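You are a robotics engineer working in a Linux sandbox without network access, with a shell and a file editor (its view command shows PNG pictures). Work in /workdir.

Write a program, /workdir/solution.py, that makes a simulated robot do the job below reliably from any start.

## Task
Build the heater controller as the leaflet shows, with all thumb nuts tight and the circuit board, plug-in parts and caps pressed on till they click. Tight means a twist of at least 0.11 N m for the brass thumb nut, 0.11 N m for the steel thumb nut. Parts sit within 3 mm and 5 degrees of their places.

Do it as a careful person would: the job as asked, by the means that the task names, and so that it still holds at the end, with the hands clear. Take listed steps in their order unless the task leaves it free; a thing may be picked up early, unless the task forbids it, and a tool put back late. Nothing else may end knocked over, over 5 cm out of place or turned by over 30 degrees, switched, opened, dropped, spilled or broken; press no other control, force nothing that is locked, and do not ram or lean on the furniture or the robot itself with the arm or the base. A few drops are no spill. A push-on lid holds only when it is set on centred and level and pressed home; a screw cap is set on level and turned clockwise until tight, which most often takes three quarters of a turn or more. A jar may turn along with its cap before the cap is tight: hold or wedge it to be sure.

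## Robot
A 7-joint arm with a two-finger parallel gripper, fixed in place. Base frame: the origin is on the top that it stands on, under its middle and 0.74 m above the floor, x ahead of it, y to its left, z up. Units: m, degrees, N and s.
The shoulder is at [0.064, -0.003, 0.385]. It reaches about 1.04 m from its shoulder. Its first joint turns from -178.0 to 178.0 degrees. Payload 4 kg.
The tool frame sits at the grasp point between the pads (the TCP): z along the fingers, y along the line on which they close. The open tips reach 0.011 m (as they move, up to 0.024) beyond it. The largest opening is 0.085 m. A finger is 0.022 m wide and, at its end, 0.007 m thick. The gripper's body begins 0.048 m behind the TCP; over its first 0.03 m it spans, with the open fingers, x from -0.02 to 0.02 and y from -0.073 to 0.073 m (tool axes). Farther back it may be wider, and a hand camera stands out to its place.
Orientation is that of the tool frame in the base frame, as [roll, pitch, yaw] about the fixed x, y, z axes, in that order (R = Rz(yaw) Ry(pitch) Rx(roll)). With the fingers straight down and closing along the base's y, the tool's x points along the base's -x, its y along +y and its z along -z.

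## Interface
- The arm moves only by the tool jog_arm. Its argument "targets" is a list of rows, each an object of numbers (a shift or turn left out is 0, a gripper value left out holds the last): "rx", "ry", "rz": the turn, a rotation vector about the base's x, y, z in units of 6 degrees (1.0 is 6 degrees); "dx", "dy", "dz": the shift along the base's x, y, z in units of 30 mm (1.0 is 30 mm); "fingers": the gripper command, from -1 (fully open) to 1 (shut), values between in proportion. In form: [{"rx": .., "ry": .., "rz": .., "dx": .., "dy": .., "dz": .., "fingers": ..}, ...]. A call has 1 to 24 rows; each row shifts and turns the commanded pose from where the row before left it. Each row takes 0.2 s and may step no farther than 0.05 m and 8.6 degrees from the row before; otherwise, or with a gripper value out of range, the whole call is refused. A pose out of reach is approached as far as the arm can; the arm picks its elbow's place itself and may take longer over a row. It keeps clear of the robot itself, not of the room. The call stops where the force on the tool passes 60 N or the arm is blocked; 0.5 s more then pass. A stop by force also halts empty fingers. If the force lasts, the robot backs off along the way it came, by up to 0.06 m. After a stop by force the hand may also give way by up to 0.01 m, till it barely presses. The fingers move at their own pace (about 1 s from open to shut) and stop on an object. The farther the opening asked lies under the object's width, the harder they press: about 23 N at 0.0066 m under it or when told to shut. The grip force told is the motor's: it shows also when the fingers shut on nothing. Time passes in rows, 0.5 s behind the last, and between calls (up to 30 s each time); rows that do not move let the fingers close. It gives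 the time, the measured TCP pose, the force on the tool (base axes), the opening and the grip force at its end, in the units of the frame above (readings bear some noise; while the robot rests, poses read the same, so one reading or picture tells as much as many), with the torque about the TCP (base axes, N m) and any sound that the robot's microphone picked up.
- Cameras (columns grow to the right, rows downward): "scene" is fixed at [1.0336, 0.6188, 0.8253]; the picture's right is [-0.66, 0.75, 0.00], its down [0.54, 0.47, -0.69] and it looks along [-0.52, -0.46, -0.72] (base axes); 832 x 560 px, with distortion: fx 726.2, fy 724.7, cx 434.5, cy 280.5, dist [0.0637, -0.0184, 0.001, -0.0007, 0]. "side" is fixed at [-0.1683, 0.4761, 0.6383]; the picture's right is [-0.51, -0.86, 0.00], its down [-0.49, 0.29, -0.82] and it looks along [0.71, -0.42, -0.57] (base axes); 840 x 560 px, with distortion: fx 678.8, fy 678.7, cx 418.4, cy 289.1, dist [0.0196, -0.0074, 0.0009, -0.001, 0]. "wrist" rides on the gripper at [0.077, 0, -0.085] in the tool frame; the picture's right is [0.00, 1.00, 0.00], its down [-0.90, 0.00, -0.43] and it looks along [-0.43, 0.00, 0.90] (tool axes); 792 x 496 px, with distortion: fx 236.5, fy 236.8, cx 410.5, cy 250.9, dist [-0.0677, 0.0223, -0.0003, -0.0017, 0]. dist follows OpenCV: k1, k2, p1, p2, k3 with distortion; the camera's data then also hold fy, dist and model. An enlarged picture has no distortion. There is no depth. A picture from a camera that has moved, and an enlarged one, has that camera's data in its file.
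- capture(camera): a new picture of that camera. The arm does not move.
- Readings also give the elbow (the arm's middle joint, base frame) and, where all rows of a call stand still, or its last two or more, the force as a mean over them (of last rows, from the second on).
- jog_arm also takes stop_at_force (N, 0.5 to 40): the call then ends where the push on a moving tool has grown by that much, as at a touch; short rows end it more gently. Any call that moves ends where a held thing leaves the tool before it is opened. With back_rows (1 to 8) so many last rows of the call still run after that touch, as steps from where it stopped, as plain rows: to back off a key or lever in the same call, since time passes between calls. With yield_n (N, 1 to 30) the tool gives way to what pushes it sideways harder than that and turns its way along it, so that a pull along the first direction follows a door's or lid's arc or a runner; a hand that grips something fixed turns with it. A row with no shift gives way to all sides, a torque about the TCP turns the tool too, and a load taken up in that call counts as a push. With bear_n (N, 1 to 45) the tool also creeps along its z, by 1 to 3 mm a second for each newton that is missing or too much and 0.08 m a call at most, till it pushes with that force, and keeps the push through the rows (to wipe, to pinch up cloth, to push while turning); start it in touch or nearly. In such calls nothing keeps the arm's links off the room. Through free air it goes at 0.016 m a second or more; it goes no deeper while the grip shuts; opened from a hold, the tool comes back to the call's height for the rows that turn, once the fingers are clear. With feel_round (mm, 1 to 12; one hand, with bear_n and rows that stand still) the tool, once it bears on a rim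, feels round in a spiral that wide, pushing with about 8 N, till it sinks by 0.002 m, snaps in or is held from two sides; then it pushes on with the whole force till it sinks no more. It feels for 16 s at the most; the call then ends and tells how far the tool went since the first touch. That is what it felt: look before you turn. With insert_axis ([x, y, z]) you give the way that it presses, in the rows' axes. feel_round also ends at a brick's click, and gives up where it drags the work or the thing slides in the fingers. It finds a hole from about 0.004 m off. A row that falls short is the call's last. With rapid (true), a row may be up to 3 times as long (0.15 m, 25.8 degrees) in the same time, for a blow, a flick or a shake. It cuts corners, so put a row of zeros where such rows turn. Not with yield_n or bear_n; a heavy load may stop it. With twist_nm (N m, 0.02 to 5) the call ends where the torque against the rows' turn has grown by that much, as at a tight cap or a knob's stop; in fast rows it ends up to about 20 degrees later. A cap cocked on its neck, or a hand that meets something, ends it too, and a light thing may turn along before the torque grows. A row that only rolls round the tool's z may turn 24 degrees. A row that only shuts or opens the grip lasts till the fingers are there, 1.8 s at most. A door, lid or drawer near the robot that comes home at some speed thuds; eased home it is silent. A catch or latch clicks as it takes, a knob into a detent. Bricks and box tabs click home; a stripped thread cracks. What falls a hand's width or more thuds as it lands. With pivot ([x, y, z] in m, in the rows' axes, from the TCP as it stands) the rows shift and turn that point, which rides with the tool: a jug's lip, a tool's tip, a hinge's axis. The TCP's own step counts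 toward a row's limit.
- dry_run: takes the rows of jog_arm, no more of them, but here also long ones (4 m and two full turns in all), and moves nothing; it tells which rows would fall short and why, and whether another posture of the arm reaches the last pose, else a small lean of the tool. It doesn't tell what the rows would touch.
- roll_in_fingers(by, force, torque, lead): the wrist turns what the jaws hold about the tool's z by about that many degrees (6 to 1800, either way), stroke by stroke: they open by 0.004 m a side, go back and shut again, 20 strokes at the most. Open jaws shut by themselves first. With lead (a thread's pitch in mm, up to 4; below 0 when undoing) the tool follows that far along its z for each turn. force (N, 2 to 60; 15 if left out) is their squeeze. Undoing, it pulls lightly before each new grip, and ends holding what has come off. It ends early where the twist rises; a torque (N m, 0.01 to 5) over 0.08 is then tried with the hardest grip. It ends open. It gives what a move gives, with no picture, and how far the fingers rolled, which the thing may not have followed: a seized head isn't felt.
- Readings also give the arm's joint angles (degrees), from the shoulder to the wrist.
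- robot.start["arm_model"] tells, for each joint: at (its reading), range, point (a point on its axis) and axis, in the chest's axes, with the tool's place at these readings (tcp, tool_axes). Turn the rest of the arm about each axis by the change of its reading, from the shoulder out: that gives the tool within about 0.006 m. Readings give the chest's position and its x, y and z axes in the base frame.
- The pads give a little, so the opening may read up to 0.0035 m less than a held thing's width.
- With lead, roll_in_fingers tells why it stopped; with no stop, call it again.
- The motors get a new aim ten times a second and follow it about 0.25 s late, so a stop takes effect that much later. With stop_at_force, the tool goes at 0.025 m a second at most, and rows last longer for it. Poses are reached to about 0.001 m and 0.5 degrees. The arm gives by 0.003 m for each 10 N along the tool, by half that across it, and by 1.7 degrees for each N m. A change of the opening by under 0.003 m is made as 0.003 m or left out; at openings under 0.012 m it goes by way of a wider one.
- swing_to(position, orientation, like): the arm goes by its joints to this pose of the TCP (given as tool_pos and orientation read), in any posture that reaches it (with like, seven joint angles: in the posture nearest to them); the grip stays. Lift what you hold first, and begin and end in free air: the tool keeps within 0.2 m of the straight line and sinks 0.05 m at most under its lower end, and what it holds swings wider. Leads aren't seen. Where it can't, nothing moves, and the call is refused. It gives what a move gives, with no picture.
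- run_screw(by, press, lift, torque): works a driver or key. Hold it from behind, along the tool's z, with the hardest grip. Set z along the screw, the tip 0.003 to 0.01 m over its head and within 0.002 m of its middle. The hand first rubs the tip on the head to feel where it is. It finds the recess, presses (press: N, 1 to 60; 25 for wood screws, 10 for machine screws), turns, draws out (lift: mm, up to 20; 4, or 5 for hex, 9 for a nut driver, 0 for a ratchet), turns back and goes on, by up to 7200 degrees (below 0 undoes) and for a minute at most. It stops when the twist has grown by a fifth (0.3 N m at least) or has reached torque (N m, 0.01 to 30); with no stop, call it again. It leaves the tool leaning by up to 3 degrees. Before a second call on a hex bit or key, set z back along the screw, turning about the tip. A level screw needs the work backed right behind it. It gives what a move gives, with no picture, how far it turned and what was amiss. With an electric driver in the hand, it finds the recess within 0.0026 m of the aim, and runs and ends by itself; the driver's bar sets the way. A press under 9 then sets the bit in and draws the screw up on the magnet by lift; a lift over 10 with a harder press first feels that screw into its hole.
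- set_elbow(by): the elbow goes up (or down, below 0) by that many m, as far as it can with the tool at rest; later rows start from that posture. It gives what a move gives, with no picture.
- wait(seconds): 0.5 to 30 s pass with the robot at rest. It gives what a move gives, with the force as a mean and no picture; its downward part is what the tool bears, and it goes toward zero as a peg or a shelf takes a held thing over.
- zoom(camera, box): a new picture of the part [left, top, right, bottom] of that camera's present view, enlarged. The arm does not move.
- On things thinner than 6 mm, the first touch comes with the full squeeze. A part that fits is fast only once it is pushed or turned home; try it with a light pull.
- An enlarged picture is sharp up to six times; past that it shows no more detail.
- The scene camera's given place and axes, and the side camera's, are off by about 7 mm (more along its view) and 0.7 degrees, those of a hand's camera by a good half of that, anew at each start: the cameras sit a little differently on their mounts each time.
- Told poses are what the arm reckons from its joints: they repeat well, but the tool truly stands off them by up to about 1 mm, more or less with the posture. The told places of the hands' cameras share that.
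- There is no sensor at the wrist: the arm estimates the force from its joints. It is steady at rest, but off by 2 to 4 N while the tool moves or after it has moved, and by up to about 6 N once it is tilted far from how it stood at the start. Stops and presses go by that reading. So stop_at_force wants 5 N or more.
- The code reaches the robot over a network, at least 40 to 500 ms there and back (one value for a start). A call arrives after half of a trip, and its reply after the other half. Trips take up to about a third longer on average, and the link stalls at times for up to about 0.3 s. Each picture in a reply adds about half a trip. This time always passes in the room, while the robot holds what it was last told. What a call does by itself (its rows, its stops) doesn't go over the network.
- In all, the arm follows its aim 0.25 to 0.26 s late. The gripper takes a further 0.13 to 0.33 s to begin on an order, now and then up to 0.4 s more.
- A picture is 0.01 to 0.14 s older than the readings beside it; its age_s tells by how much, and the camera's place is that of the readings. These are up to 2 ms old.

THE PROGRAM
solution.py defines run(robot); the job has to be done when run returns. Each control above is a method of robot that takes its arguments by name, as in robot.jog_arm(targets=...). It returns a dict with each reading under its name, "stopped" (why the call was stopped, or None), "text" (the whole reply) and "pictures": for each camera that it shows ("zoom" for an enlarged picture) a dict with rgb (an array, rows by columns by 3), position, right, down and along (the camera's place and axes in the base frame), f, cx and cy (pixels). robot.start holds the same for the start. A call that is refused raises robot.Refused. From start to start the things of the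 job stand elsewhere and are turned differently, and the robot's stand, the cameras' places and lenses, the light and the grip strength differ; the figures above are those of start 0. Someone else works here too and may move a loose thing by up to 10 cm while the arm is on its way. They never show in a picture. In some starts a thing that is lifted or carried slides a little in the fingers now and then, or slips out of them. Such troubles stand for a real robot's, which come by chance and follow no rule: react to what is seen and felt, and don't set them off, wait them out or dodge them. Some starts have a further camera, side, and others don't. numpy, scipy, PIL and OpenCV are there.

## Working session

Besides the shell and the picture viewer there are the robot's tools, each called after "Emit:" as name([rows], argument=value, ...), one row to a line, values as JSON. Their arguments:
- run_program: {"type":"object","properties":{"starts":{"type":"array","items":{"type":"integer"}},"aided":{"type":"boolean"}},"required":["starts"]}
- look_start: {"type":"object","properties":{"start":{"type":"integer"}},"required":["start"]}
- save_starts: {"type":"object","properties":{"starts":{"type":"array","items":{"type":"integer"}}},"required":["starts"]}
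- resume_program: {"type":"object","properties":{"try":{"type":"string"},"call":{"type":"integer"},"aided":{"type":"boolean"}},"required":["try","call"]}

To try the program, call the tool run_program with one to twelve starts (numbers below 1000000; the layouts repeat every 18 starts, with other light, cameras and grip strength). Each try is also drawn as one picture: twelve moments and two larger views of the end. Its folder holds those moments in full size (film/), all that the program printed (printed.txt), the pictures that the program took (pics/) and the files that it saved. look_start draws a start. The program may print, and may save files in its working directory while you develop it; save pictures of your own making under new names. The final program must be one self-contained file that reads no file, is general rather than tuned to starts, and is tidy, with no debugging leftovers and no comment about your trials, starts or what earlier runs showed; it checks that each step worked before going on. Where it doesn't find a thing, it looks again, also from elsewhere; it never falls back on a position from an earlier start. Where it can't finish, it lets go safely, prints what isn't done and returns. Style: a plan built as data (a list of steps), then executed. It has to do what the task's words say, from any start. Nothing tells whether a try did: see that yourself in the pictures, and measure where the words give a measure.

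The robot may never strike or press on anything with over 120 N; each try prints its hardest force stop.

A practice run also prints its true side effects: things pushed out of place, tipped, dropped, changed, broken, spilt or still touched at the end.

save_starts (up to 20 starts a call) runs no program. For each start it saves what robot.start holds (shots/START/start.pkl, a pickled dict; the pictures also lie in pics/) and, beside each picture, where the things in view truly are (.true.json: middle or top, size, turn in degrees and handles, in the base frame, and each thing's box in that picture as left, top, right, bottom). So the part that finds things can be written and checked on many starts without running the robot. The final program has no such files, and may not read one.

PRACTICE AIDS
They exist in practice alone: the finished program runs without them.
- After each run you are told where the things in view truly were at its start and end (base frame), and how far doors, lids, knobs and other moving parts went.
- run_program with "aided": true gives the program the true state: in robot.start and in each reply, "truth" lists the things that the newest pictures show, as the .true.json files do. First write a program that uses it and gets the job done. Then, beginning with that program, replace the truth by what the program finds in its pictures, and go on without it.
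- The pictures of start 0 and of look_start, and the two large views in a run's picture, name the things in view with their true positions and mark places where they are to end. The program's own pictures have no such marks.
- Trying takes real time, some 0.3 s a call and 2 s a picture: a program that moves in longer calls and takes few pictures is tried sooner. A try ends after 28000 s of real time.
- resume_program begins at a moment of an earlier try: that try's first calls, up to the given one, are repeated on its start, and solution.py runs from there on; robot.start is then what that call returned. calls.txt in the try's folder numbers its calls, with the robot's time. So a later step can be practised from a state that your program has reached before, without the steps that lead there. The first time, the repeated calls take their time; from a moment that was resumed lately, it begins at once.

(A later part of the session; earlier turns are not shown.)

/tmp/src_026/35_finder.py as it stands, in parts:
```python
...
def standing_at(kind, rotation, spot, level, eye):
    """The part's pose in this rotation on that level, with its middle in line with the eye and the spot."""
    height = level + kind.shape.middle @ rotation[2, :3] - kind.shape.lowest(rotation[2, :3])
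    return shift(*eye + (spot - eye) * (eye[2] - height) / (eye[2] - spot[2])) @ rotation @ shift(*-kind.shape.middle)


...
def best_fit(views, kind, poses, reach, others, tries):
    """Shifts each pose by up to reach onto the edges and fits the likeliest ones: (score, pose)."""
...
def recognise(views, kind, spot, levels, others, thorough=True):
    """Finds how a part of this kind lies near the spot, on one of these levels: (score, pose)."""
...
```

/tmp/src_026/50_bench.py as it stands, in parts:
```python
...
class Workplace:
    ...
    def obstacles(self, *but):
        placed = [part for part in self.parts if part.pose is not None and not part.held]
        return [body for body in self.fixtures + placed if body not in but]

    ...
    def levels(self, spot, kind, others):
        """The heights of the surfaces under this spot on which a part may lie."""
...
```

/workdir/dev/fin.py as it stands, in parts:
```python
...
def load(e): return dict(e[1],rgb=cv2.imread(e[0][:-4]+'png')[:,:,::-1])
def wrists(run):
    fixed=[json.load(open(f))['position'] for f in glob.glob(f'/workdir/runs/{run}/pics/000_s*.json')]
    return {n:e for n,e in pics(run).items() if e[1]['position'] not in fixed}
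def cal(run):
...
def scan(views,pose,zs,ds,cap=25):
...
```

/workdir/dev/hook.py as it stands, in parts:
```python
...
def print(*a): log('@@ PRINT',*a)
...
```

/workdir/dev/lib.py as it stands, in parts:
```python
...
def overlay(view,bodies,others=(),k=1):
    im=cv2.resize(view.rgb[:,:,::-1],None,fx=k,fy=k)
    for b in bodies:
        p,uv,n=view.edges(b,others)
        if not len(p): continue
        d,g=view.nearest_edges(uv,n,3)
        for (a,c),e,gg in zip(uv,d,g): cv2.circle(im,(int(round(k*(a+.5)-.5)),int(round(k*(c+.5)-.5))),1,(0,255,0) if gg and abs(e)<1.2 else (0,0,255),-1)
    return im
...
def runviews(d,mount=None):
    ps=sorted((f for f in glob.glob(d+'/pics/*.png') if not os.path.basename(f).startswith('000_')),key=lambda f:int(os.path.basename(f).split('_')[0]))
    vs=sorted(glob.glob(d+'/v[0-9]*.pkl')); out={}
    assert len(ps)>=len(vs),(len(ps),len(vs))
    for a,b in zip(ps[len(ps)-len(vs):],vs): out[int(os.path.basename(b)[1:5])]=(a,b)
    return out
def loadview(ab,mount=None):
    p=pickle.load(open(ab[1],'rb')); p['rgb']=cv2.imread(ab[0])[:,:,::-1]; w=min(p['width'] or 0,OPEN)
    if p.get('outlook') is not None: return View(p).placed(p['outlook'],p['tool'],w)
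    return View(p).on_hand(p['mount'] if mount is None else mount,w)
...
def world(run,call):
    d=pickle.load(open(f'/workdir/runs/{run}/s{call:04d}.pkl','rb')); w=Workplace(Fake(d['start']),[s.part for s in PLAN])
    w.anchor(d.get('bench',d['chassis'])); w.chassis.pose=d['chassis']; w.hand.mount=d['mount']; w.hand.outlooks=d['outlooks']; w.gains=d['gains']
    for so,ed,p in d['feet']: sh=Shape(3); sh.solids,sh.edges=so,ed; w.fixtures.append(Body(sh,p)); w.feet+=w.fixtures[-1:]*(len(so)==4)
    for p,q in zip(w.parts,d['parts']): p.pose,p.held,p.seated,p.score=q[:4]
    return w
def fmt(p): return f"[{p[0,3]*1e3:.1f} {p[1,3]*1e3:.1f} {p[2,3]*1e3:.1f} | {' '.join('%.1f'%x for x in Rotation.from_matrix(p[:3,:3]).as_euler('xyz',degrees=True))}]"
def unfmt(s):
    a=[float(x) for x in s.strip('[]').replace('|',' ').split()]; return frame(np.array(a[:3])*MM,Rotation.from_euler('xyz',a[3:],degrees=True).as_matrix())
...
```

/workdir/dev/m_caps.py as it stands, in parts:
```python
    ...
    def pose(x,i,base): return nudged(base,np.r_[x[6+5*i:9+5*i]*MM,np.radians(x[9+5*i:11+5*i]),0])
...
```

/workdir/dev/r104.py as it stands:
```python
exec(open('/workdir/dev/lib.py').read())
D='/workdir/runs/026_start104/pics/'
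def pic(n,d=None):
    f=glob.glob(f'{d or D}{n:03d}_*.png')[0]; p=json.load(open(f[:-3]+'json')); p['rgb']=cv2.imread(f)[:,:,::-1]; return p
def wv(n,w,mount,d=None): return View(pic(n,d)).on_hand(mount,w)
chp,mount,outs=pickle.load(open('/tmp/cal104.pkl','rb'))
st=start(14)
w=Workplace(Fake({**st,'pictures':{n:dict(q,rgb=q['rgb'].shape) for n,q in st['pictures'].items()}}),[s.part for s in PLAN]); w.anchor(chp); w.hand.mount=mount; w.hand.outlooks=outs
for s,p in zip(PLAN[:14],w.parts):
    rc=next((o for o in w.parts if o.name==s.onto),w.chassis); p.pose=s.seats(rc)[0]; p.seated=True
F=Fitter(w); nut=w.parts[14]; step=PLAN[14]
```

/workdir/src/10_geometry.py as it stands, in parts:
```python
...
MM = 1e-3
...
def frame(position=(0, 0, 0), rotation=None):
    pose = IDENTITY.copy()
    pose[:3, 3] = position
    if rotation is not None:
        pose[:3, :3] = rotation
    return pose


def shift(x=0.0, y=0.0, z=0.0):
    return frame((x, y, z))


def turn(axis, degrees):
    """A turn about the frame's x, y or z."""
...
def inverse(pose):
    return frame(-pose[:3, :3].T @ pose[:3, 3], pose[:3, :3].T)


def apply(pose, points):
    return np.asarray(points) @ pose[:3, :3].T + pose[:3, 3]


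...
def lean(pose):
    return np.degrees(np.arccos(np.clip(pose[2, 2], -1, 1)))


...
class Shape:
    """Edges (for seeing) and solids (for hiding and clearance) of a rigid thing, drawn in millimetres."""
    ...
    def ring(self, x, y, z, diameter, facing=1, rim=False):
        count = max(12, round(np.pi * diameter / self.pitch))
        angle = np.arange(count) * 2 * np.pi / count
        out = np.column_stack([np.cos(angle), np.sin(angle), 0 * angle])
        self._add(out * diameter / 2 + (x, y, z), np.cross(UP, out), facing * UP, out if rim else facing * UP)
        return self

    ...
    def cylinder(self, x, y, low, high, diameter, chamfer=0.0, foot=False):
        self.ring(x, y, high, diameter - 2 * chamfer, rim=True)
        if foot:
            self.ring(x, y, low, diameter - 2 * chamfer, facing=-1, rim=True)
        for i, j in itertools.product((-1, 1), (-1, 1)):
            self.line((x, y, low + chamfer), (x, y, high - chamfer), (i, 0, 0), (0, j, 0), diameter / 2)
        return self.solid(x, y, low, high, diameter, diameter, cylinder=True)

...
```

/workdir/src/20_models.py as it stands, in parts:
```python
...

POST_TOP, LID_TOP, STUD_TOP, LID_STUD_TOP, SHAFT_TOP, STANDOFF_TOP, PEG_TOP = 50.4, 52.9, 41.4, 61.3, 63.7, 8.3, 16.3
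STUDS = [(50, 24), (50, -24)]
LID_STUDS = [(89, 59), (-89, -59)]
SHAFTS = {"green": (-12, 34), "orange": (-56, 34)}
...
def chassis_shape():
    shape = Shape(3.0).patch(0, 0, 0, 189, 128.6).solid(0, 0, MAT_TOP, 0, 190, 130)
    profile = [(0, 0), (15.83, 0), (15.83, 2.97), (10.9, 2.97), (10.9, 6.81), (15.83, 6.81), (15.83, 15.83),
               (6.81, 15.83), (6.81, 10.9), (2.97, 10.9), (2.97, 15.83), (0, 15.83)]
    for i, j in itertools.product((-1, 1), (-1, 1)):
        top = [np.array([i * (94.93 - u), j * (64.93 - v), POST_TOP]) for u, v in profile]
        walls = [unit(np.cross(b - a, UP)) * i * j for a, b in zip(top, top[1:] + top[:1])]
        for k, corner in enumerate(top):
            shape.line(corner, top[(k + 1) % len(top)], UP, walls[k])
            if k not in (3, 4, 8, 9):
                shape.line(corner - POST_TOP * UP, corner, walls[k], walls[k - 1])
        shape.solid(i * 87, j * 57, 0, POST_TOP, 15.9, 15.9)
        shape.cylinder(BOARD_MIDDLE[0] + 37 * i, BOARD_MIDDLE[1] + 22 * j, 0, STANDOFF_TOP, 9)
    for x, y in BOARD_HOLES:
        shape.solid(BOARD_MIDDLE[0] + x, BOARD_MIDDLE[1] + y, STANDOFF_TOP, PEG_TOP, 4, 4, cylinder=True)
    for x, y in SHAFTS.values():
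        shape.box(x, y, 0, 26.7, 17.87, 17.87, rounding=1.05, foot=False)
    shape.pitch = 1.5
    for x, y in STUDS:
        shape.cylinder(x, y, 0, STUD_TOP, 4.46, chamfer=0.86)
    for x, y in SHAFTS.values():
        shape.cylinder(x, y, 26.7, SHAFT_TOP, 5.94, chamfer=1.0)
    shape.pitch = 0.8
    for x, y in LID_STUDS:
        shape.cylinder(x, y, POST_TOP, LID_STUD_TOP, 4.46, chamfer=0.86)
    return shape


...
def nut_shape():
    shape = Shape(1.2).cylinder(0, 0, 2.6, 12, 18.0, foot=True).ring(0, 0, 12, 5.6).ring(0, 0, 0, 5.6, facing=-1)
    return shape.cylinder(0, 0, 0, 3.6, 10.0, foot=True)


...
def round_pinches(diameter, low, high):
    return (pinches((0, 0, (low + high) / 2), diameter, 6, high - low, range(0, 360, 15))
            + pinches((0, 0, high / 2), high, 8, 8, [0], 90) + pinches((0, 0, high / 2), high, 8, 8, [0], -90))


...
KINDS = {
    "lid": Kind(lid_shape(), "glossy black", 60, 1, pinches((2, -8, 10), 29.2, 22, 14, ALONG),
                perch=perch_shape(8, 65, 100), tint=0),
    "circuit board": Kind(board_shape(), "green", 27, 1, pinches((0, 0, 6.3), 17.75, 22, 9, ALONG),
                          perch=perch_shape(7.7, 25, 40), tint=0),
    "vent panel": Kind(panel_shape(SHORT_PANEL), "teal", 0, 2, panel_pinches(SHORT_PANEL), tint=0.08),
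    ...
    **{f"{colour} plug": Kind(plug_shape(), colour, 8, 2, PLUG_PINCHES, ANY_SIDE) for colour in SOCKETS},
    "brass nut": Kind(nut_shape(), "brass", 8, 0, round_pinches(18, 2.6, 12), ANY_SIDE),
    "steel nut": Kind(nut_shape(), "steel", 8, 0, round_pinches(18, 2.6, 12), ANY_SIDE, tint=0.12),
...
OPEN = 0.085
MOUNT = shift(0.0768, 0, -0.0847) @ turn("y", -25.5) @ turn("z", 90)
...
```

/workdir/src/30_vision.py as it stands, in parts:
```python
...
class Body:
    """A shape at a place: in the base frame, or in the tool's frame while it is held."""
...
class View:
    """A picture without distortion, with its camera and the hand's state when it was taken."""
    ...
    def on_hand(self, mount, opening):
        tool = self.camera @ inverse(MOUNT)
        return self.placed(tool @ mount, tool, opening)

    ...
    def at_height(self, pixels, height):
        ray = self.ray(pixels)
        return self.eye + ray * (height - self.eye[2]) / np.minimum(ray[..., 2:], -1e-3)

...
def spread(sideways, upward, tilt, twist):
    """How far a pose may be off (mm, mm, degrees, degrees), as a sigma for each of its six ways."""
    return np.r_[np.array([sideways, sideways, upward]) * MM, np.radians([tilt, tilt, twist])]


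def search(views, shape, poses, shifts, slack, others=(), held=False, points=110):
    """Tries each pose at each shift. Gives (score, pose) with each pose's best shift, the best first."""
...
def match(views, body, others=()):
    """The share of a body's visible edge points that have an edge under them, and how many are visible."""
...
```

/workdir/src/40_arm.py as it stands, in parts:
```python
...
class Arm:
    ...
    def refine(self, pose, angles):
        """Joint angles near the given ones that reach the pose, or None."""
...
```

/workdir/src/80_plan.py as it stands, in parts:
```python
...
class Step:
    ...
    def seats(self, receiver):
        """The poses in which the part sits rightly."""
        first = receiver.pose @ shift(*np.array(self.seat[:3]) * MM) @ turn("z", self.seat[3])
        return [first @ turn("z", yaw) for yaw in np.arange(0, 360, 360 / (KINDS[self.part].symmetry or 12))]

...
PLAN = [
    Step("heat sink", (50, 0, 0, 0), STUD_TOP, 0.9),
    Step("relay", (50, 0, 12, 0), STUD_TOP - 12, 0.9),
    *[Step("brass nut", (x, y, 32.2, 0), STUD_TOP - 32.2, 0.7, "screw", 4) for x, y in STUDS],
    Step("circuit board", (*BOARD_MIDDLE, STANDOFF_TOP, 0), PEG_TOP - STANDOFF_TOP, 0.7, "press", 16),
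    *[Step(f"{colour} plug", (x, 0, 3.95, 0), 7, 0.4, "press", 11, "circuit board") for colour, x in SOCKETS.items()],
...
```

View /tmp/sheet.png

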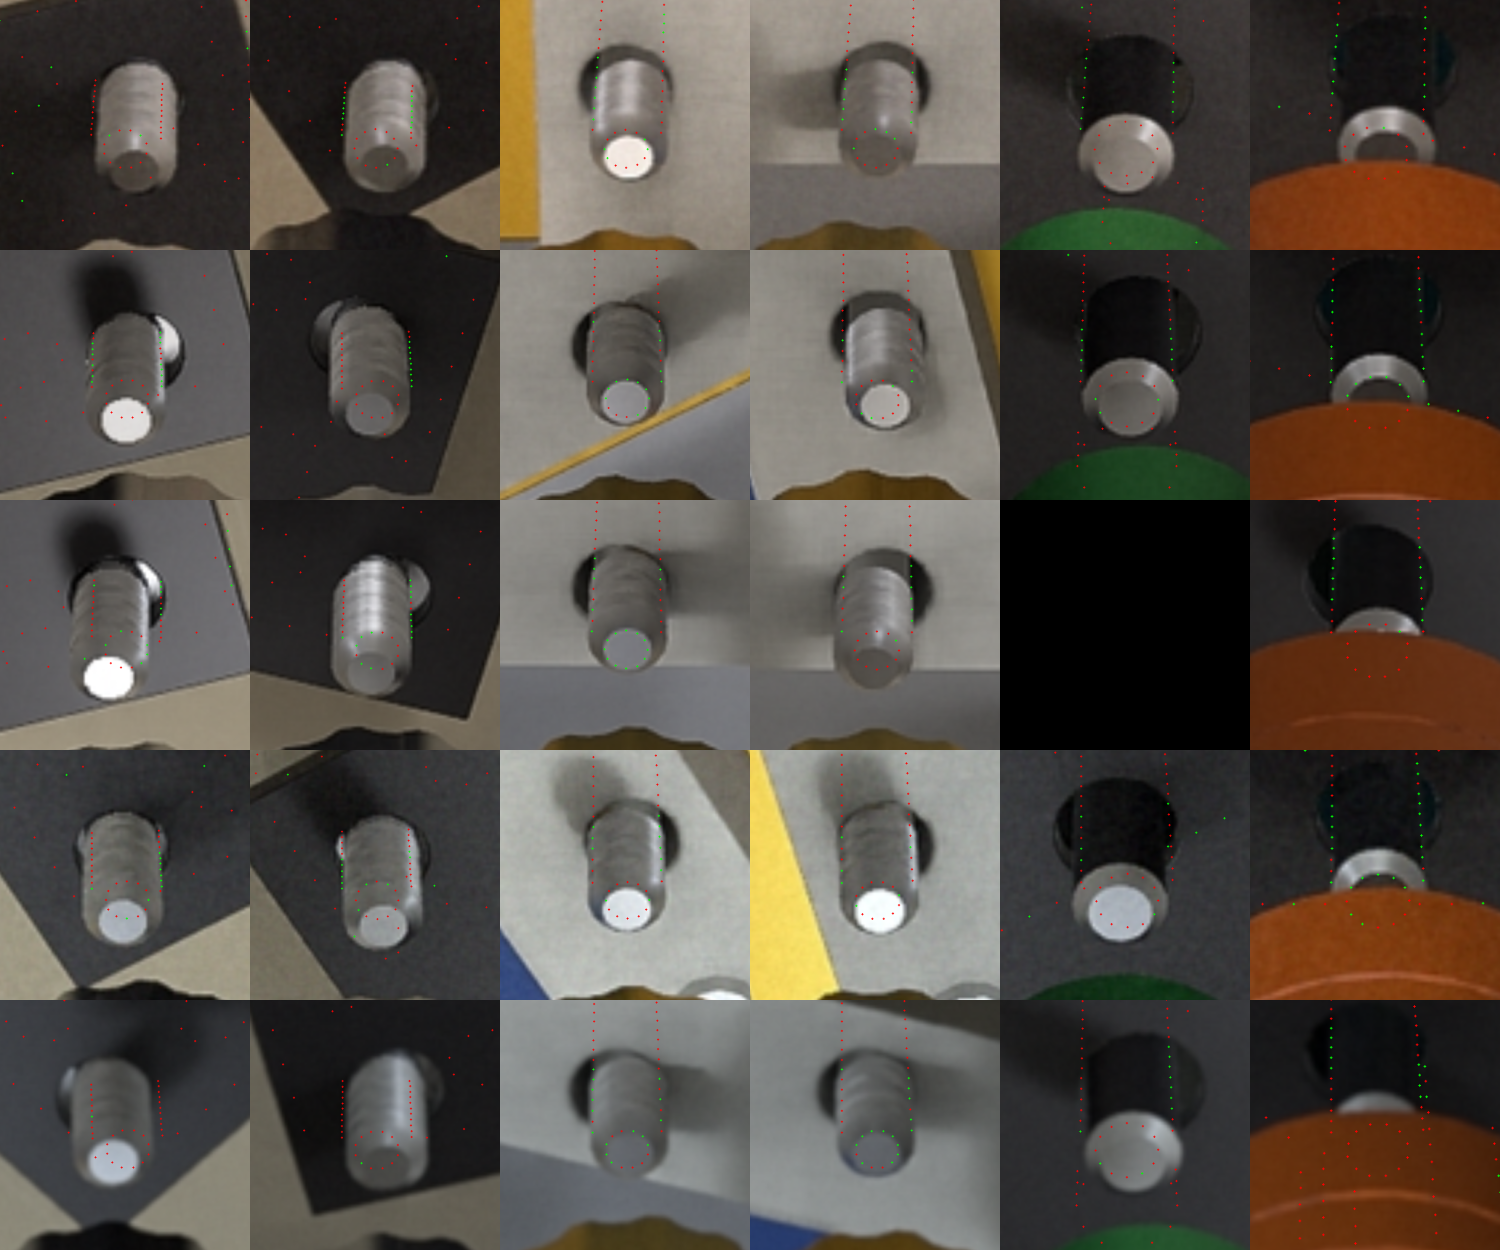

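```bash
cd /workdir; export OMP_NUM_THREADS=1 OPENBLAS_NUM_THREADS=1; cat > /tmp/a.py <<'E'
exec(open('/workdir/dev/fin.py').read())
R={}
for s in sys.argv[1:]:
    run=f'026_start{s}'; ch,m,_=cal(run); W=wrists(run)
    for name,(x,y),top,d in [('lid',p,LID_STUD_TOP,3.0) for p in LID_STUDS]+[('brass',p,STUD_TOP,3.0) for p in STUDS]+[('shaft',SHAFTS['green'],SHAFT_TOP,4.0)]:
        P=ch@shift(x*MM,y*MM); got=0
        for n,e in W.items():
            j=e[1]; cam=frame(j['position'],Rotation.from_matrix(np.column_stack([j['right'],j['down'],j['along']])).as_matrix()); tool=cam@inverse(MOUNT); rel=apply(inverse(P),tool[:3,3])*1e3
            if np.hypot(*rel[:2])<4 and 45<rel[2]-top<62 and j['f']>600 and got<1:
                v=View(load(e)).on_hand(m,0.0165); zs=np.arange(top-1.5,top+4,0.1); ds=np.arange(d-0.2,d+0.3,0.1); got+=1
                Q=P
                if name=='brass':
                    b=Body(chassis_shape(),ch); oth=[Body(KINDS[st.part].shape,st.seats(b)[0]) for st in PLAN[:2]]
                    sc=refine([v],b,spread(0.7,0.3,0.03,0.1),oth,0.0015); Q=b.pose@shift(x*MM,y*MM)
                best=[]
                for PP in (P,Q):
                    ys=np.arange(-1.2,1.21,0.1); sc=np.array([scan([v],shift(*k*MM*tool[:3,1])@PP,zs,ds) for k in ys]); a,i,k=np.unravel_index(sc.argmax(),sc.shape); best.append(zs[i])
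                R.setdefault(name,[]).append((*best,ds[k],ys[a],sc.max()))
for k,v in R.items(): print(k,np.round(np.median(v,0),2),' '.join(f'{a:.1f}/{b:.1f}' if k=='brass' else f'{a:.1f}' for a,b,*_ in v))
E
python3 /tmp/a.py 100 101 102 103 104 105 106 107; for r in runs/025_start15 runs/023_start16 runs/023_start17; do grep -A14 "== align steel nut" $r/log.txt | grep -E "align|jog_arm|roll" | cut -c1-200 | head -4;  grep -A14 "== align brass nut" $r/log.txt | grep -E "align|jog_arm|roll" | cut -c1-200 | head -3; done
```

```text
lid [63.7  63.7   3.1  -0.3   4.73] 64.3 64.3 63.6 62.2 63.9 63.5 64.4 64.1 63.4 64.0 64.9 62.8 63.7 61.5 62.2
brass [42.35 41.55  3.1  -0.1   4.33] 42.4/41.3 42.4/41.6 42.8/42.2 42.3/42.0 41.8/41.3 42.1/41.3 41.2/41.5 43.6/41.7 41.2/41.4 42.5/42.1 42.2/41.2 42.3/41.3 42.4/42.0 42.4/42.0 42.1/41.3 42.7/41.8
shaft [65.95 65.95  4.1   0.1   3.91] 66.1 66.2 65.1 65.1 65.8 66.2
== align steel nut 11s seat [89.25 59.21 52.67 | -0.04 0.02 -119.96] tool_z_at_seat 82.3
#1176 t=2832/2572 jog_arm {'stop_at_force': 7, 'n': 4, 'd': [0.0, 0.0, -14.95]} -> [89.0 59.6 86.9] F=[0.3, -1.4, 0.3] w=18.0 g=33.9 stopped in row 4: TOUCH 
#1177 t=2895/2620 roll_in_fingers {'by': 900, 'force': 15, 'torque': 0.14, 'lead': 0.8} -> [88.8 59.9 85.0] F=[-0.6, -1.5, -0.9] w=27.6 g=0.1  {'fingers rolled': 900.0, 'strokes': 6} M=[0.2, -0.16, -0
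#1178 t=2896/2621 jog_arm {'stop_at_force': 8, 'n': 1, 'd': [0.42, -0.66, -1.7]} -> [88.7 58.8 83.0] F=[-0.5, -1.0, -0.6] w=27.6 g=0.0  
== align brass nut 17s seat [49.84 24.16 32.79 | -0.00 0.00 90.02] tool_z_at_seat 61.5
#190 t=399/407 jog_arm {'stop_at_force': 7, 'n': 4, 'd': [0.0, 0.0, -13.98]} -> [49.6 24.4 66.5] F=[0.0, -0.6, 0.7] w=18.0 g=34.0 stopped in row 4: TOUCH 
#191 t=461/456 roll_in_fingers {'by': 900, 'force': 15, 'torque': 0.14, 'lead': 0.8} -> [49.7 24.4 65.4] F=[0.0, 0.1, -0.2] w=27.6 g=0.1  {'fingers rolled': 900.0, 'strokes': 6} M=[-0.2, -0.08, 0.0]
== align steel nut 12s seat [89.20 59.31 52.98 | 0.03 -0.01 -59.82] tool_z_at_seat 81.0
#1025 t=2338/1930 jog_arm {'stop_at_force': 7, 'n': 4, 'd': [0.0, 0.0, -13.6]} -> [90.5 60.2 86.0] F=[-1.1, 0.5, 2.5] w=16.4 g=34.7 stopped in row 4: TOUCH 
#1026 t=2400/1977 roll_in_fingers {'by': 900, 'force': 15, 'torque': 0.14, 'lead': 0.8} -> [89.7 59.7 84.1] F=[-2.7, -1.7, 0.6] w=25.5 g=0.0  {'fingers rolled': 900.0, 'strokes': 6} M=[0.07, -0.32, 0.
#1027 t=2401/1978 jog_arm {'stop_at_force': 8, 'n': 2, 'd': [-0.47, -0.37, -2.17]} -> [88.9 59.5 81.7] F=[-1.3, -0.2, 0.8] w=25.5 g=0.1  
== align brass nut 9s seat [49.93 24.11 32.66 | 0.03 0.00 -179.95] tool_z_at_seat 60.9
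#146 t=272/333 jog_arm {'stop_at_force': 7, 'n': 4, 'd': [0.0, 0.0, -14.51]} -> [49.2 24.8 65.5] F=[0.8, 0.8, 3.1] w=17.5 g=34.9 stopped in row 4: TOUCH 
#147 t=335/376 roll_in_fingers {'by': 900, 'force': 15, 'torque': 0.14, 'lead': 0.8} -> [49.9 24.3 65.2] F=[-1.0, 0.3, -0.2] w=27.6 g=0.1  {'fingers rolled': 900.0, 'strokes': 6} M=[-0.2, -0.13, -0.04
```

```bash
cd /workdir; python3 - <<'E'
import json,glob
seen=set()
for f in glob.glob('/workdir/shots/[0-3]/pics/*.true.json'):
    for t in json.load(open(f))['things']:
        if t['name'] not in seen and any(k in t['name'] for k in('nut','cap','knob','button')): seen.add(t['name']); print(t)
E
grep -h "== check .* nut" runs/02[345]_*/log.txt | head -24; grep -h "== inspect .*nut" runs/02[345]_*/log.txt | head -12;  grep -h "== inspect .*\(cap\|nut\)" runs/0*/log.txt | awk '$(NF-2)>120' | head -20
```

```text
{'name': 'brass thumb nut', 'centre': [0.4, 0.124, 0.017], 'size': [0.018, 0.018, 0.012], 'yaw': 37.0, 'tilt': 0, 'foot_top_z': [0.011, 0.023], 'box': [300, 233, 311, 243]}
{'name': 'yellow capacitor', 'centre': [0.202, 0.256, 0.009], 'size': [0.014, 0.018, 0.024], 'yaw': 113.0, 'tilt': 90, 'foot_top_z': [0.0, 0.018], 'box': [355, 118, 369, 136]}
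{'name': 'steel thumb nut', 'centre': [0.264, -0.129, 0.017], 'size': [0.018, 0.018, 0.012], 'yaw': 123.0, 'tilt': 0, 'foot_top_z': [0.011, 0.023], 'box': [149, 164, 165, 175]}
== check brass nut 8s True 0.86 [49.91 24.05 32.39 | 0.32 0.14 30.08]
== check brass nut 7s True 0.86 [49.76 -23.93 32.55 | -0.09 0.37 -120.07]
== check steel nut 5s True 0.82 [88.75 59.14 53.22 | -0.25 0.64 -120.14]
== check steel nut 5s True 0.68 [-88.90 -59.41 53.00 | 0.30 0.11 30.15]
== check brass nut 8s True 0.84 [50.00 24.01 32.45 | 0.04 -0.05 -90.00]
== check brass nut 7s True 0.81 [50.13 24.16 32.48 | 0.11 0.42 -89.92]
== check brass nut 6s True 0.85 [50.06 -24.05 32.44 | 0.08 -0.22 -59.76]
== check steel nut 6s True 0.84 [88.93 59.15 53.38 | -0.24 0.29 -0.00]
== check steel nut 5s True 0.81 [-88.99 -59.40 53.62 | -0.40 -0.07 -179.98]
== check brass nut 8s True 0.75 [49.98 24.08 32.26 | -0.30 0.33 -120.17]
== check brass nut 8s True 0.88 [49.91 -23.97 32.35 | -0.09 0.05 -119.66]
== check steel nut 7s True 0.78 [89.20 58.92 53.21 | 0.34 -0.06 -30.17]
== check steel nut 7s True 0.81 [-88.79 -59.04 53.63 | 0.23 -0.07 149.94]
== check brass nut 8s True 0.86 [49.97 23.83 32.34 | -0.07 -0.18 -89.80]
== check brass nut 7s True 0.89 [49.91 -24.11 32.07 | -0.17 0.42 -60.10]
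== check steel nut 6s True 0.89 [88.93 59.31 53.15 | -0.41 0.11 149.87]
== check steel nut 5s True 0.87 [-89.18 -59.65 53.70 | -0.23 -0.39 -179.97]
== check brass nut 7s True 0.90 [49.98 24.06 32.02 | 0.14 0.21 119.99]
== check brass nut 5s True 0.91 [49.94 -24.10 32.20 | -0.16 0.18 -59.96]
== check brass nut 7s True 0.86 [50.01 24.07 32.41 | 0.13 0.19 89.86]
== check brass nut 5s True 0.78 [50.00 -24.11 32.41 | -0.12 -0.19 60.28]
== check steel nut 7s True 0.83 [88.93 59.16 53.50 | 0.01 0.16 -120.09]
== check steel nut 5s True 0.56 [-88.26 -58.91 54.19 | 0.17 -0.41 -59.74]
== check brass nut 8s True 0.74 [50.04 23.88 32.67 | -0.08 0.20 179.87]
== inspect brass nut 10s True 0.92 [-46.10 100.87 -5.54 | 0.25 -0.58 36.87] lean 1 or True
== inspect brass nut 8s True 0.83 [-148.13 200.67 -8.61 | -93.19 88.13 -1.27] lean 90 or True
== inspect brass nut 7s True 0.90 [-49.57 154.00 -5.84 | -1.69 0.03 -4.41] lean 2 or True
== inspect steel nut 5s True 0.82 [-340.20 45.60 -6.08 | 0.15 0.24 48.91] lean 0 or True
== inspect steel nut 4s True 0.88 [-49.47 155.34 -5.70 | -0.82 0.56 36.37] lean 1 or True
== inspect steel nut 8s True 0.82 [-238.89 -146.43 -6.10 | -0.51 0.74 44.41] lean 1 or True
== inspect steel nut 4s True 0.91 [-49.84 155.45 -5.49 | -0.77 0.80 74.05] lean 1 or True
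== inspect brass nut 8s True 0.83 [-342.65 36.63 -6.28 | -0.14 0.33 95.30] lean 0 or True
== inspect brass nut 6s True 0.83 [-82.93 206.61 -8.78 | 91.02 84.51 177.63] lean 90 or True
== inspect brass nut 6s False 0.29 [-80.86 197.73 -10.23 | 86.25 -8.29 -179.68] lean 86 or True
== inspect brass nut 9s True 0.53 [-206.11 140.11 12.32 | -124.26 -70.59 122.67] lean 101 or True
== inspect brass nut 8s False 0.31 [87.01 55.63 58.94 | -2.48 85.77 102.78] lean 86 or True
== inspect brass nut 5s True [-240.82 210.68 -16.78 | -0.07 0.24 3.79] lean 0
== inspect brass nut 5s True [-240.68 210.33 -16.97 | -1.02 0.21 16.32] lean 1
== inspect brass nut 7s True [-241.08 210.59 -16.88 | -0.15 0.17 25.99] lean 0
== inspect brass nut 7s True [-342.20 37.46 -6.20 | 0.62 -1.62 20.45] lean 2
== inspect brass nut 5s True [-82.64 206.91 -8.68 | 88.65 83.98 175.48] lean 90
== inspect brass nut 8s True [239.81 152.05 1.79 | -89.63 -5.94 59.51] lean 90
== inspect brass nut 6s True [-373.34 161.84 -9.00 | -102.22 79.79 84.17] lean 92
== inspect brass nut 6s True [-373.24 161.91 -9.10 | -92.36 79.72 94.24] lean 90
== inspect steel nut 8s True [-125.09 1.68 -6.28 | -0.48 0.02 95.40] lean 1
== inspect steel nut 8s True [-88.78 -58.85 53.73 | 0.47 -0.76 98.08] lean 1
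== inspect steel nut 12s False [-99.46 -49.66 -5.44 | 41.82 50.19 54.79] lean 61
== inspect steel nut 6s False [-109.98 -72.94 3.16 | -177.20 82.14 96.35] lean 98
== inspect steel nut RAISED NoWay there is no clear way for the arm
== inspect steel nut RAISED NoWay there is no clear way for the arm
== inspect orange cap 4s True [-303.46 191.84 -8.08 | -0.02 3.29 17.06] lean 3
== inspect green cap 9s True [-190.71 -73.05 -7.44 | -2.29 4.77 3.06] lean 5
== inspect brass nut 5s True [-124.12 -76.90 -5.87 | 0.03 -0.49 26.79] lean 1
== inspect brass nut 8s True [-342.70 36.54 -6.38 | -0.12 0.37 88.03] lean 0
== inspect brass nut 5s True [-82.69 206.56 -9.21 | 85.06 85.02 171.71] lean 90
== inspect brass nut 5s True [234.46 155.48 -6.94 | -0.32 1.04 123.62] lean 1
```

```bash
cd /workdir; python3 - <<'E'
import re
def sub(f,a,b):
    s=open(f).read(); assert s.count(a)==1,(f,a,s.count(a)); open(f,'w').write(s.replace(a,b))
M='src/20_models.py'; S='src/70_skills.py'
sub(M,"50.4, 52.9, 41.4, 61.3, 63.7","50.4, 52.9, 41.7, 63.0, 63.7")
sub(M,"shape.cylinder(x, y, 0, STUD_TOP, 4.46, chamfer=0.86)","shape.cylinder(x, y, 0, STUD_TOP, 5.0, chamfer=1.0)")
sub(M,"LID_STUD_TOP, 4.46, chamfer=0.86)","LID_STUD_TOP, 5.0, chamfer=1.0)")
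sub(M,'''    shape = Shape(1.2).cylinder(0, 0, 2.6, 12, 18.0, foot=True).ring(0, 0, 12, 5.6).ring(0, 0, 0, 5.6, facing=-1)
    return shape.cylinder(0, 0, 0, 3.6, 10.0, foot=True)
''','''    """The bore's ends are drawn densely: they tell the plain top from the countersunk collar."""
    shape = Shape(1.2).cylinder(0, 0, 2.9, 12.3, 18.0, foot=True).cylinder(0, 0, 0, 3.6, 10.8, 0.45, foot=True)
    shape.pitch = 0.5
    return shape.ring(0, 0, 12.3, 5.7).ring(0, 0, 0, 7.8, facing=-1).ring(0, 0, 0.25, 6.0, facing=-1)
''')
s=open(M).read(); open(M,'w').write(s.replace("round_pinches(18, 2.6, 12)","round_pinches(18, 2.9, 12.3)"))
E
cat > /tmp/a.py <<'E'
exec(open('/workdir/dev/r104.py').read())
views=[wv(n,OPEN,mount) for n in (900,903)]; nut.held=False; nut.pose=None; others=w.obstacles()
spot=views[0].at_height(np.array([400,260]),w.level+0.006)
def shp(z,d,pitch=0.5):
    shape = Shape(1.2).cylinder(0, 0, 2.9, 12.3, 18.0, foot=True).cylinder(0, 0, 0, 3.6, 10.8, 0.45, foot=True)
    shape.pitch = pitch
    shape.ring(0, 0, 12.3, 5.7).ring(0, 0, 0, 7.8, facing=-1)
    return shape.ring(0, 0, z, d, facing=-1) if d else shape
for a in ((0,0),(0.25,6.0),(0.9,5.7)):
  k=replace(nut.kind,shape=shp(*a))
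  for rest in (('x',0),('x',180)):
    s,p=best_fit(views,k,[standing_at(k,turn(*rest),spot,w.level,views[0].eye)],0.01,others,1); print(a,rest,'%.2f'%s,fmt(inverse(chp)@p),match(views,Body(k.shape,p),others)[1])
    cv2.imwrite(f'/tmp/o{rest[1]}.png',np.hstack([overlay(x,[Body(k.shape,p)],others,3)[500:1100,850:1550] for x in views]))
cv2.imwrite('/tmp/sheet.png',np.vstack([cv2.imread(f'/tmp/o{n}.png') for n in (0,180)]))
E
export OMP_NUM_THREADS=1; python3 /tmp/a.py
```

```text
(0, 0) ('x', 0) 0.80 [114.2 65.4 -8.8 | -0.6 -0.8 44.5] 237
(0, 0) ('x', 180) 0.89 [114.0 65.3 6.5 | -179.9 -1.0 42.9] 325
(0.25, 6.0) ('x', 0) 0.80 [114.2 65.4 -8.8 | -0.6 -0.8 44.5] 237
(0.25, 6.0) ('x', 180) 0.79 [114.0 65.4 6.4 | -179.8 -0.7 43.3] 401
(0.9, 5.7) ('x', 0) 0.80 [114.2 65.4 -8.8 | -0.6 -0.8 44.5] 237
(0.9, 5.7) ('x', 180) 0.89 [114.0 65.3 6.5 | -179.9 -1.0 42.9] 325
```

```bash
cd /workdir; sed -i 's/.ring(0, 0, 0, 7.8, facing=-1).ring(0, 0, 0.25, 6.0, facing=-1)/.ring(0, 0, 0, 7.8, facing=-1)/' src/20_models.py; cat > /tmp/a.py <<'E'
exec(open('/workdir/dev/r104.py').read())
nut.held=False; nut.pose=None; others=w.obstacles()
for ids,sp,ww in (((900,903),(114,65.3,0),OPEN),((879,886),(114,65.3,0),OPEN),((947,949),(89,59,59),0.03),((971,973),(89,59,59),0.03),((1138,1140),(89,59,59),0.03),((831,835),(-129,31,0),OPEN)):
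    views=[wv(n,ww,mount) for n in ids]; spot=apply(chp,np.array(sp)*MM); lv=w.levels(spot,nut.kind,others); out=f'{ids} {np.round((np.array(lv)-chp[2,3])*1e3,1)}'
    for rest in (('x',0),('x',180)):
        s,p=best_fit(views,nut.kind,[standing_at(nut.kind,turn(*rest),spot,l,views[0].eye) for l in lv],0.01,others,3); out+=f' | {rest[1]} {s:.2f} {fmt(inverse(chp)@p)}'
    s,p=recognise(views,nut.kind,spot,lv,others); print(out,'=> %.2f lean %.0f'%(s,lean(p)))
E
cat > /tmp/b.py <<'E'
exec(open('/workdir/dev/lib.py').read())
import re
for run in sorted(glob.glob('/workdir/runs/02[2345]_*'))[int(sys.argv[1])::2]:
    if not os.path.exists(run+'/log.txt'): continue
    try: V=runviews(run)
    except AssertionError: continue
    zs=[]; state=None
    for l in open(run+'/log.txt'):
        m=re.match(r'#(\d+) zoom wrist',l)
        if m: zs.append(int(m[1]))
        if l.startswith('#### STATE'): state=int(l.split()[2])
        m=re.match(r'== inspect (\w+ nut) \d+s True ([\d.]+) (\[.*\]) lean (\d+)',l)
        if m and state and all(z in V for z in zs[-2:]):
            w=world(os.path.basename(run),state); k=KINDS[m[1]]; P=w.bench.pose@unfmt(m[3]); spot=apply(P,k.shape.middle)
            others=[b for b in w.obstacles() if getattr(b,'seated',True) or np.linalg.norm(b.middle-spot)>0.012]
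            views=[loadview(V[z]) for z in zs[-2:]]; lv=w.levels(spot,k,others) or [w.level]
            fl=best_fit(views,k,[standing_at(k,turn('x',180),spot,l,views[0].eye) for l in lv],0.01,others,3)[0]
            s,p=recognise(views,k,spot,lv,others); print(os.path.basename(run),m[1],'was',m[2],m[4],'now %.2f %.0f'%(s,lean(p)),'flipped %.2f'%fl,'dz %.1f'%((p[2,3]-P[2,3])*1e3),flush=True)
E
export OMP_NUM_THREADS=1 OPENBLAS_NUM_THREADS=1; python3 /tmp/a.py; python3 /tmp/b.py 0 > /tmp/o1.txt & python3 /tmp/b.py 1 > /tmp/o2.txt; wait; cat /tmp/o1.txt /tmp/o2.txt | cut -c5- | paste - - | column -t | cut -c1-200
```

```text
(900, 903) [-6.4] | 0 0.78 [114.2 65.5 -8.8 | -0.4 -1.2 44.5] | 180 0.89 [114.0 65.3 6.5 | -180.0 -1.0 43.0] => 0.89 lean 179
(879, 886) [-6.4] | 0 0.75 [113.6 65.9 -7.5 | 0.8 -1.0 38.4] | 180 0.94 [114.2 65.1 5.6 | -179.8 -0.1 45.3] => 0.91 lean 179
(947, 949) [52.5] | 0 0.73 [89.2 58.1 50.7 | 0.2 -0.5 44.6] | 180 0.94 [89.2 58.0 65.7 | -179.6 -0.5 43.9] => 0.95 lean 180
(971, 973) [52.5] | 0 0.74 [89.8 58.7 50.8 | 0.6 -1.3 37.6] | 180 0.90 [89.7 58.5 65.8 | -179.7 -0.0 37.2] => 0.90 lean 180
(1138, 1140) [52.5] | 0 0.78 [91.6 57.3 50.9 | 0.5 -0.7 46.5] | 180 0.91 [91.6 57.1 65.9 | -179.5 -0.4 44.7] => 0.91 lean 179
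(831, 835) [-6.6] | 0 0.91 [-129.1 31.7 -5.8 | 0.3 -0.3 48.6] | 180 0.51 [-129.2 31.6 9.3 | -179.7 -0.6 49.7] => 0.91 lean 0bash: column: command not found
```

```bash
cat /tmp/o1.txt /tmp/o2.txt | cut -c5- | sed 's/start//; s/ nut//' | paste - - | cut -c1-200
```

```text
10 brass was 0.92 1 now 0.93 1 flipped 0.45 dz -0.3	10 brass was 0.83 90 now 0.85 90 flipped 0.43 dz 0.0
10 brass was 0.90 2 now 0.92 2 flipped 0.57 dz -0.3	10 steel was 0.82 0 now 0.85 0 flipped 0.40 dz -0.3
10 steel was 0.88 1 now 0.89 1 flipped 0.53 dz -0.3	10 steel was 0.82 1 now 0.84 1 flipped 0.31 dz -0.3
10 steel was 0.91 1 now 0.92 1 flipped 0.56 dz -0.4	12 brass was 0.86 1 now 0.90 2 flipped 0.55 dz -0.3
12 brass was 0.89 1 now 0.90 1 flipped 0.60 dz -0.3	12 steel was 0.90 2 now 0.88 2 flipped 0.53 dz -0.3
12 steel was 0.86 1 now 0.89 1 flipped 0.36 dz -0.3	14 brass was 0.87 2 now 0.89 1 flipped 0.40 dz -0.3
14 brass was 0.89 0 now 0.90 1 flipped 0.34 dz -0.3	14 brass was 0.86 0 now 0.89 0 flipped 0.51 dz -0.3
14 brass was 0.91 2 now 0.92 2 flipped 0.53 dz -0.3	14 steel was 0.91 0 now 0.93 1 flipped 0.53 dz -0.4
14 steel was 0.82 1 now 0.84 0 flipped 0.48 dz -0.3	14 steel was 0.86 1 now 0.88 1 flipped 0.50 dz -0.3
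14 steel was 0.85 0 now 0.88 0 flipped 0.50 dz -0.3	14 steel was 0.81 1 now 0.87 0 flipped 0.50 dz -0.3
14 steel was 0.81 1 now 0.84 0 flipped 0.48 dz -0.3	14 steel was 0.82 1 now 0.87 1 flipped 0.50 dz -0.3
14 steel was 0.83 1 now 0.85 1 flipped 0.30 dz -0.3	14 steel was 0.81 1 now 0.82 0 flipped 0.46 dz -0.3
14 steel was 0.90 2 now 0.93 1 flipped 0.53 dz -0.3	14 steel was 0.86 1 now 0.88 1 flipped 0.50 dz -0.3
16 brass was 0.89 1 now 0.91 1 flipped 0.54 dz -0.3	16 brass was 0.76 92 now 0.80 91 flipped 0.34 dz 0.2
16 brass was 0.93 1 now 0.93 0 flipped 0.52 dz -0.4	16 steel was 0.84 0 now 0.87 1 flipped 0.35 dz -0.3
16 steel was 0.92 0 now 0.92 0 flipped 0.32 dz -0.3	16 steel was 0.91 2 now 0.90 1 flipped 0.52 dz -0.4
11 brass was 0.83 0 now 0.85 0 flipped 0.54 dz -0.3	11 brass was 0.83 90 now 0.86 90 flipped 0.44 dz 0.2
11 brass was 0.53 101 now 0.55 87 flipped 0.35 dz -2.8	11 brass was 0.62 90 now 0.60 89 flipped 0.48 dz -12.4
11 brass was 0.64 94 now 0.76 97 flipped 0.38 dz -7.1	13 brass was 0.80 0 now 0.77 1 flipped 0.24 dz -0.3
13 brass was 0.90 1 now 0.93 1 flipped 0.53 dz -0.3	13 brass was 0.66 92 now 0.69 91 flipped 0.33 dz -0.8
13 brass was 0.78 91 now 0.82 91 flipped 0.40 dz -0.1	13 brass was 0.85 1 now 0.88 1 flipped 0.50 dz -0.3
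13 steel was 0.90 2 now 0.92 2 flipped 0.53 dz -0.3	13 steel was 0.87 0 now 0.89 0 flipped 0.28 dz -0.3
13 steel was 0.78 1 now 0.78 1 flipped 0.45 dz -0.3	15 brass was 0.91 1 now 0.92 1 flipped 0.53 dz -0.3
15 brass was 0.91 1 now 0.92 1 flipped 0.34 dz -0.3	15 brass was 0.87 179 now 0.93 180 flipped 0.93 dz 0.3
15 brass was 0.78 90 now 0.89 90 flipped 0.35 dz 0.2	15 brass was 0.87 1 now 0.91 1 flipped 0.53 dz -0.3
17 brass was 0.87 1 now 0.90 1 flipped 0.52 dz -0.3	17 brass was 0.90 1 now 0.89 1 flipped 0.53 dz -0.3
17 brass was 0.88 1 now 0.92 1 flipped 0.52 dz -0.3	17 brass was 0.94 1 now 0.95 1 flipped 0.55 dz -0.4
17 brass was 0.85 1 now 0.88 1 flipped 0.51 dz -0.3	17 brass was 0.85 179 now 0.88 180 flipped 0.88 dz 0.3
17 brass was 0.83 178 now 0.88 179 flipped 0.87 dz 0.5	17 brass was 0.90 180 now 0.94 180 flipped 0.94 dz 0.2
17 brass was 0.85 178 now 0.91 180 flipped 0.91 dz 0.5	17 brass was 0.83 178 now 0.91 179 flipped 0.91 dz 0.5
17 brass was 0.80 90 now 0.84 90 flipped 0.43 dz 0.1	17 brass was 0.84 90 now 0.85 90 flipped 0.36 dz 0.0
17 brass was 0.92 1 now 0.92 1 flipped 0.53 dz -0.4	17 steel was 0.91 2 now 0.93 2 flipped 0.53 dz -0.3
17 steel was 0.83 1 now 0.86 1 flipped 0.29 dz -0.3	17 steel was 0.81 89 now 0.88 90 flipped 0.32 dz 0.1
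17 steel was 0.67 89 now 0.74 90 flipped 0.24 dz 0.6	17 steel was 0.80 90 now 0.81 90 flipped 0.35 dz 0.2
17 steel was 0.80 1 now 0.83 1 flipped 0.48 dz -0.3	
```

```bash
cd /workdir; grep -H "== inspect .* cap" runs/0*/log.txt | python3 -c "
import sys,re
for l in sys.stdin:
    m=re.search(r'lean (\d+)',l)
    if m and int(m[1])>20: print(l.strip()[5:150])"; echo; grep -H "== inspect .* plug" runs/0*/log.txt | python3 -c "
import sys,re
for l in sys.stdin:
    m=re.search(r'lean (\d+)',l)
    if m and int(m[1])>130: print(l.strip()[5:150])"; grep -n "== inspect brass\|== set_down brass\|TROUBLE brass\|DONE brass" runs/023_start17/log.txt | cut -c1-140; cat runs/026_start107/printed.txt
```

```text
012_start0/log.txt:== inspect green cap 6s False [-57.16 32.84 19.50 | 178.79 1.02 -70.08] lean 178
012_start1/log.txt:== inspect orange cap 5s True [-81.30 199.76 -9.93 | 18.89 -32.01 -129.99] lean 37
017_start1/log.txt:== inspect orange cap 6s True [-80.07 202.84 -9.80 | -25.93 -19.44 -34.14] lean 32
017_start10/log.txt:== inspect green cap 7s True [-239.30 207.45 -7.48 | 90.81 51.26 159.54] lean 90
017_start14/log.txt:== inspect green cap 5s True [-283.92 210.21 -8.10 | -139.97 89.05 -51.47] lean 91
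017_start7/log.txt:== inspect orange cap 6s True [-109.45 204.95 -10.74 | -26.11 -10.71 -20.28] lean 28
021_start1/log.txt:== inspect orange cap 8s True 0.92 [-79.85 202.86 -9.52 | 31.18 -6.78 -168.48] lean 32 or True
021_start3/log.txt:== inspect orange cap 5s False 0.41 [-116.11 23.41 4.32 | 5.40 89.20 -71.08] lean 89 or True
021_start3/log.txt:== inspect orange cap 5s False 0.26 [-110.21 6.61 68.27 | 143.92 88.50 143.68] lean 91 or True
021_start7/log.txt:== inspect green cap 6s False 0.43 [41.52 146.71 10.09 | -178.14 -27.12 131.13] lean 153 or True
021_start7/log.txt:== inspect orange cap 6s True 0.86 [-96.04 209.13 -11.88 | -18.18 -13.13 -34.63] lean 22 or True
021_start8/log.txt:== inspect orange cap 7s False 0.13 [-105.39 102.19 11.12 | 67.34 24.04 163.74] lean 69 or True
023_start10/log.txt:== inspect green cap 7s True 0.78 [-239.85 207.14 -7.65 | 102.45 86.08 171.13] lean 91 or True
023_start13/log.txt:== inspect orange cap 8s False 0.45 [-59.98 66.85 0.20 | -62.99 32.32 -153.22] lean 67 or True
023_start13/log.txt:== inspect orange cap 9s True 0.86 [-54.01 93.54 8.45 | 179.97 0.37 6.80] lean 180 or True
023_start13/log.txt:== inspect orange cap 8s True 0.87 [-54.19 99.69 8.90 | -179.87 0.36 -2.38] lean 180 or True
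023_start13/log.txt:== inspect orange cap 6s True 0.88 [-102.29 156.53 7.93 | 128.48 88.86 -51.38] lean 91 or True
023_start14/log.txt:== inspect green cap 5s True 0.80 [-283.81 210.19 -7.67 | 135.91 89.13 -135.20] lean 91 or True

011_start0/log.txt:== inspect yellow plug 7s False [-36.31 158.37 19.55 | -137.91 -12.56 -124.94] lean 136
011_start0/log.txt:== inspect yellow plug 4s True [-34.35 155.85 17.86 | -179.67 -0.03 128.17] lean 180
021_start0/log.txt:== inspect yellow plug 13s False 0.27 [-7.17 137.01 14.91 | -179.45 -23.05 -98.34] lean 157 or True
023_start12/log.txt:== inspect blue plug 6s True 0.94 [-83.81 153.85 18.61 | -179.60 -0.04 0.33] lean 180 or True
199:== inspect brass nut 6s True 0.87 [-121.03 -3.25 -6.02 | 0.68 0.62 8.69] lean 1 or True
249:@@ DONE brass nut [50.04 24.01 32.64 | -0.08 0.21 179.95] 193s
258:== inspect brass nut 8s True 0.90 [-122.06 58.57 -5.70 | -0.58 0.91 2.40] lean 1 or True
276:@@ TROUBLE brass nut the brass nut has slipped out
285:== inspect brass nut 8s True 0.88 [-122.65 58.89 -5.59 | -0.16 0.48 -0.39] lean 1 or True
307:== set_down brass nut 7s [-50.00 155.00 -6.30 | -0.01 0.00 17.43]
314:== inspect brass nut 8s True 0.94 [-49.17 155.11 -5.92 | -0.72 -0.13 -1.14] lean 1 or True
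329:@@ TROUBLE brass nut the arm was stopped on its way (the held thing left the tool; the commanded pose is now the measured one)
338:== inspect brass nut 10s False 0.34 [1.24 64.58 -6.23 | 77.15 -25.90 13.21] lean 78 or True
356:== inspect brass nut 7s True 0.85 [68.60 118.78 -5.61 | -0.18 1.29 -14.22] lean 1 or True
369:@@ TROUBLE brass nut the brass nut has slipped out
378:== inspect brass nut 7s True 0.85 [82.06 116.97 6.19 | 179.61 0.81 -58.43] lean 179 or True
395:@@ TROUBLE brass nut the brass nut has slipped out
404:== inspect brass nut 5s True 0.83 [86.52 107.40 5.73 | 178.59 0.59 -6.81] lean 178 or True
430:== set_down brass nut 5s [86.49 106.48 5.74 | 178.60 0.54 -6.80]
441:== inspect brass nut 7s True 0.90 [86.86 106.24 5.92 | -179.73 0.11 -2.58] lean 180 or True
465:== set_down brass nut 6s [86.93 106.91 5.91 | -179.73 0.22 -2.71]
473:== inspect brass nut 6s True 0.85 [86.88 107.03 5.43 | 178.96 1.14 -6.59] lean 178 or True
492:@@ TROUBLE brass nut the brass nut was not gripped
501:== inspect brass nut 6s True 0.83 [88.77 95.97 5.36 | 178.71 1.42 -4.49] lean 178 or True
530:== set_down brass nut 8s [-55.20 158.00 6.18 | 89.98 75.10 60.03]
538:== inspect brass nut 7s True 0.80 [-55.87 158.19 2.99 | 124.60 89.23 94.12] lean 90 or True
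562:== set_down brass nut 17s [-49.99 149.00 2.70 | 161.93 89.99 -108.02]
569:== inspect brass nut 6s True 0.84 [-49.47 150.12 2.66 | -95.21 86.54 -5.97] lean 90 or True
592:== set_down brass nut 9s [-50.00 155.00 -5.16 | 0.01 -0.00 -162.85]
599:== inspect brass nut 5s True 0.92 [-52.39 153.92 -5.60 | 1.08 -0.98 -166.81] lean 1 or True
654:@@ DONE brass nut [50.24 -23.80 32.11 | 0.10 -0.13 120.09] 563s
Trouble: the relay has slipped out.
Trouble: the red plug is no longer where it was.
Trouble: the purple plug is no longer where it was.
Trouble: there is no clear way for the arm.
Trouble: there is no clear way for the arm.
Trouble: the green cap is no longer where it was.
Trouble: the arm was stopped on its way (the held thing left the tool; the commanded pose is now the measured one).
The heater controller is built.
```

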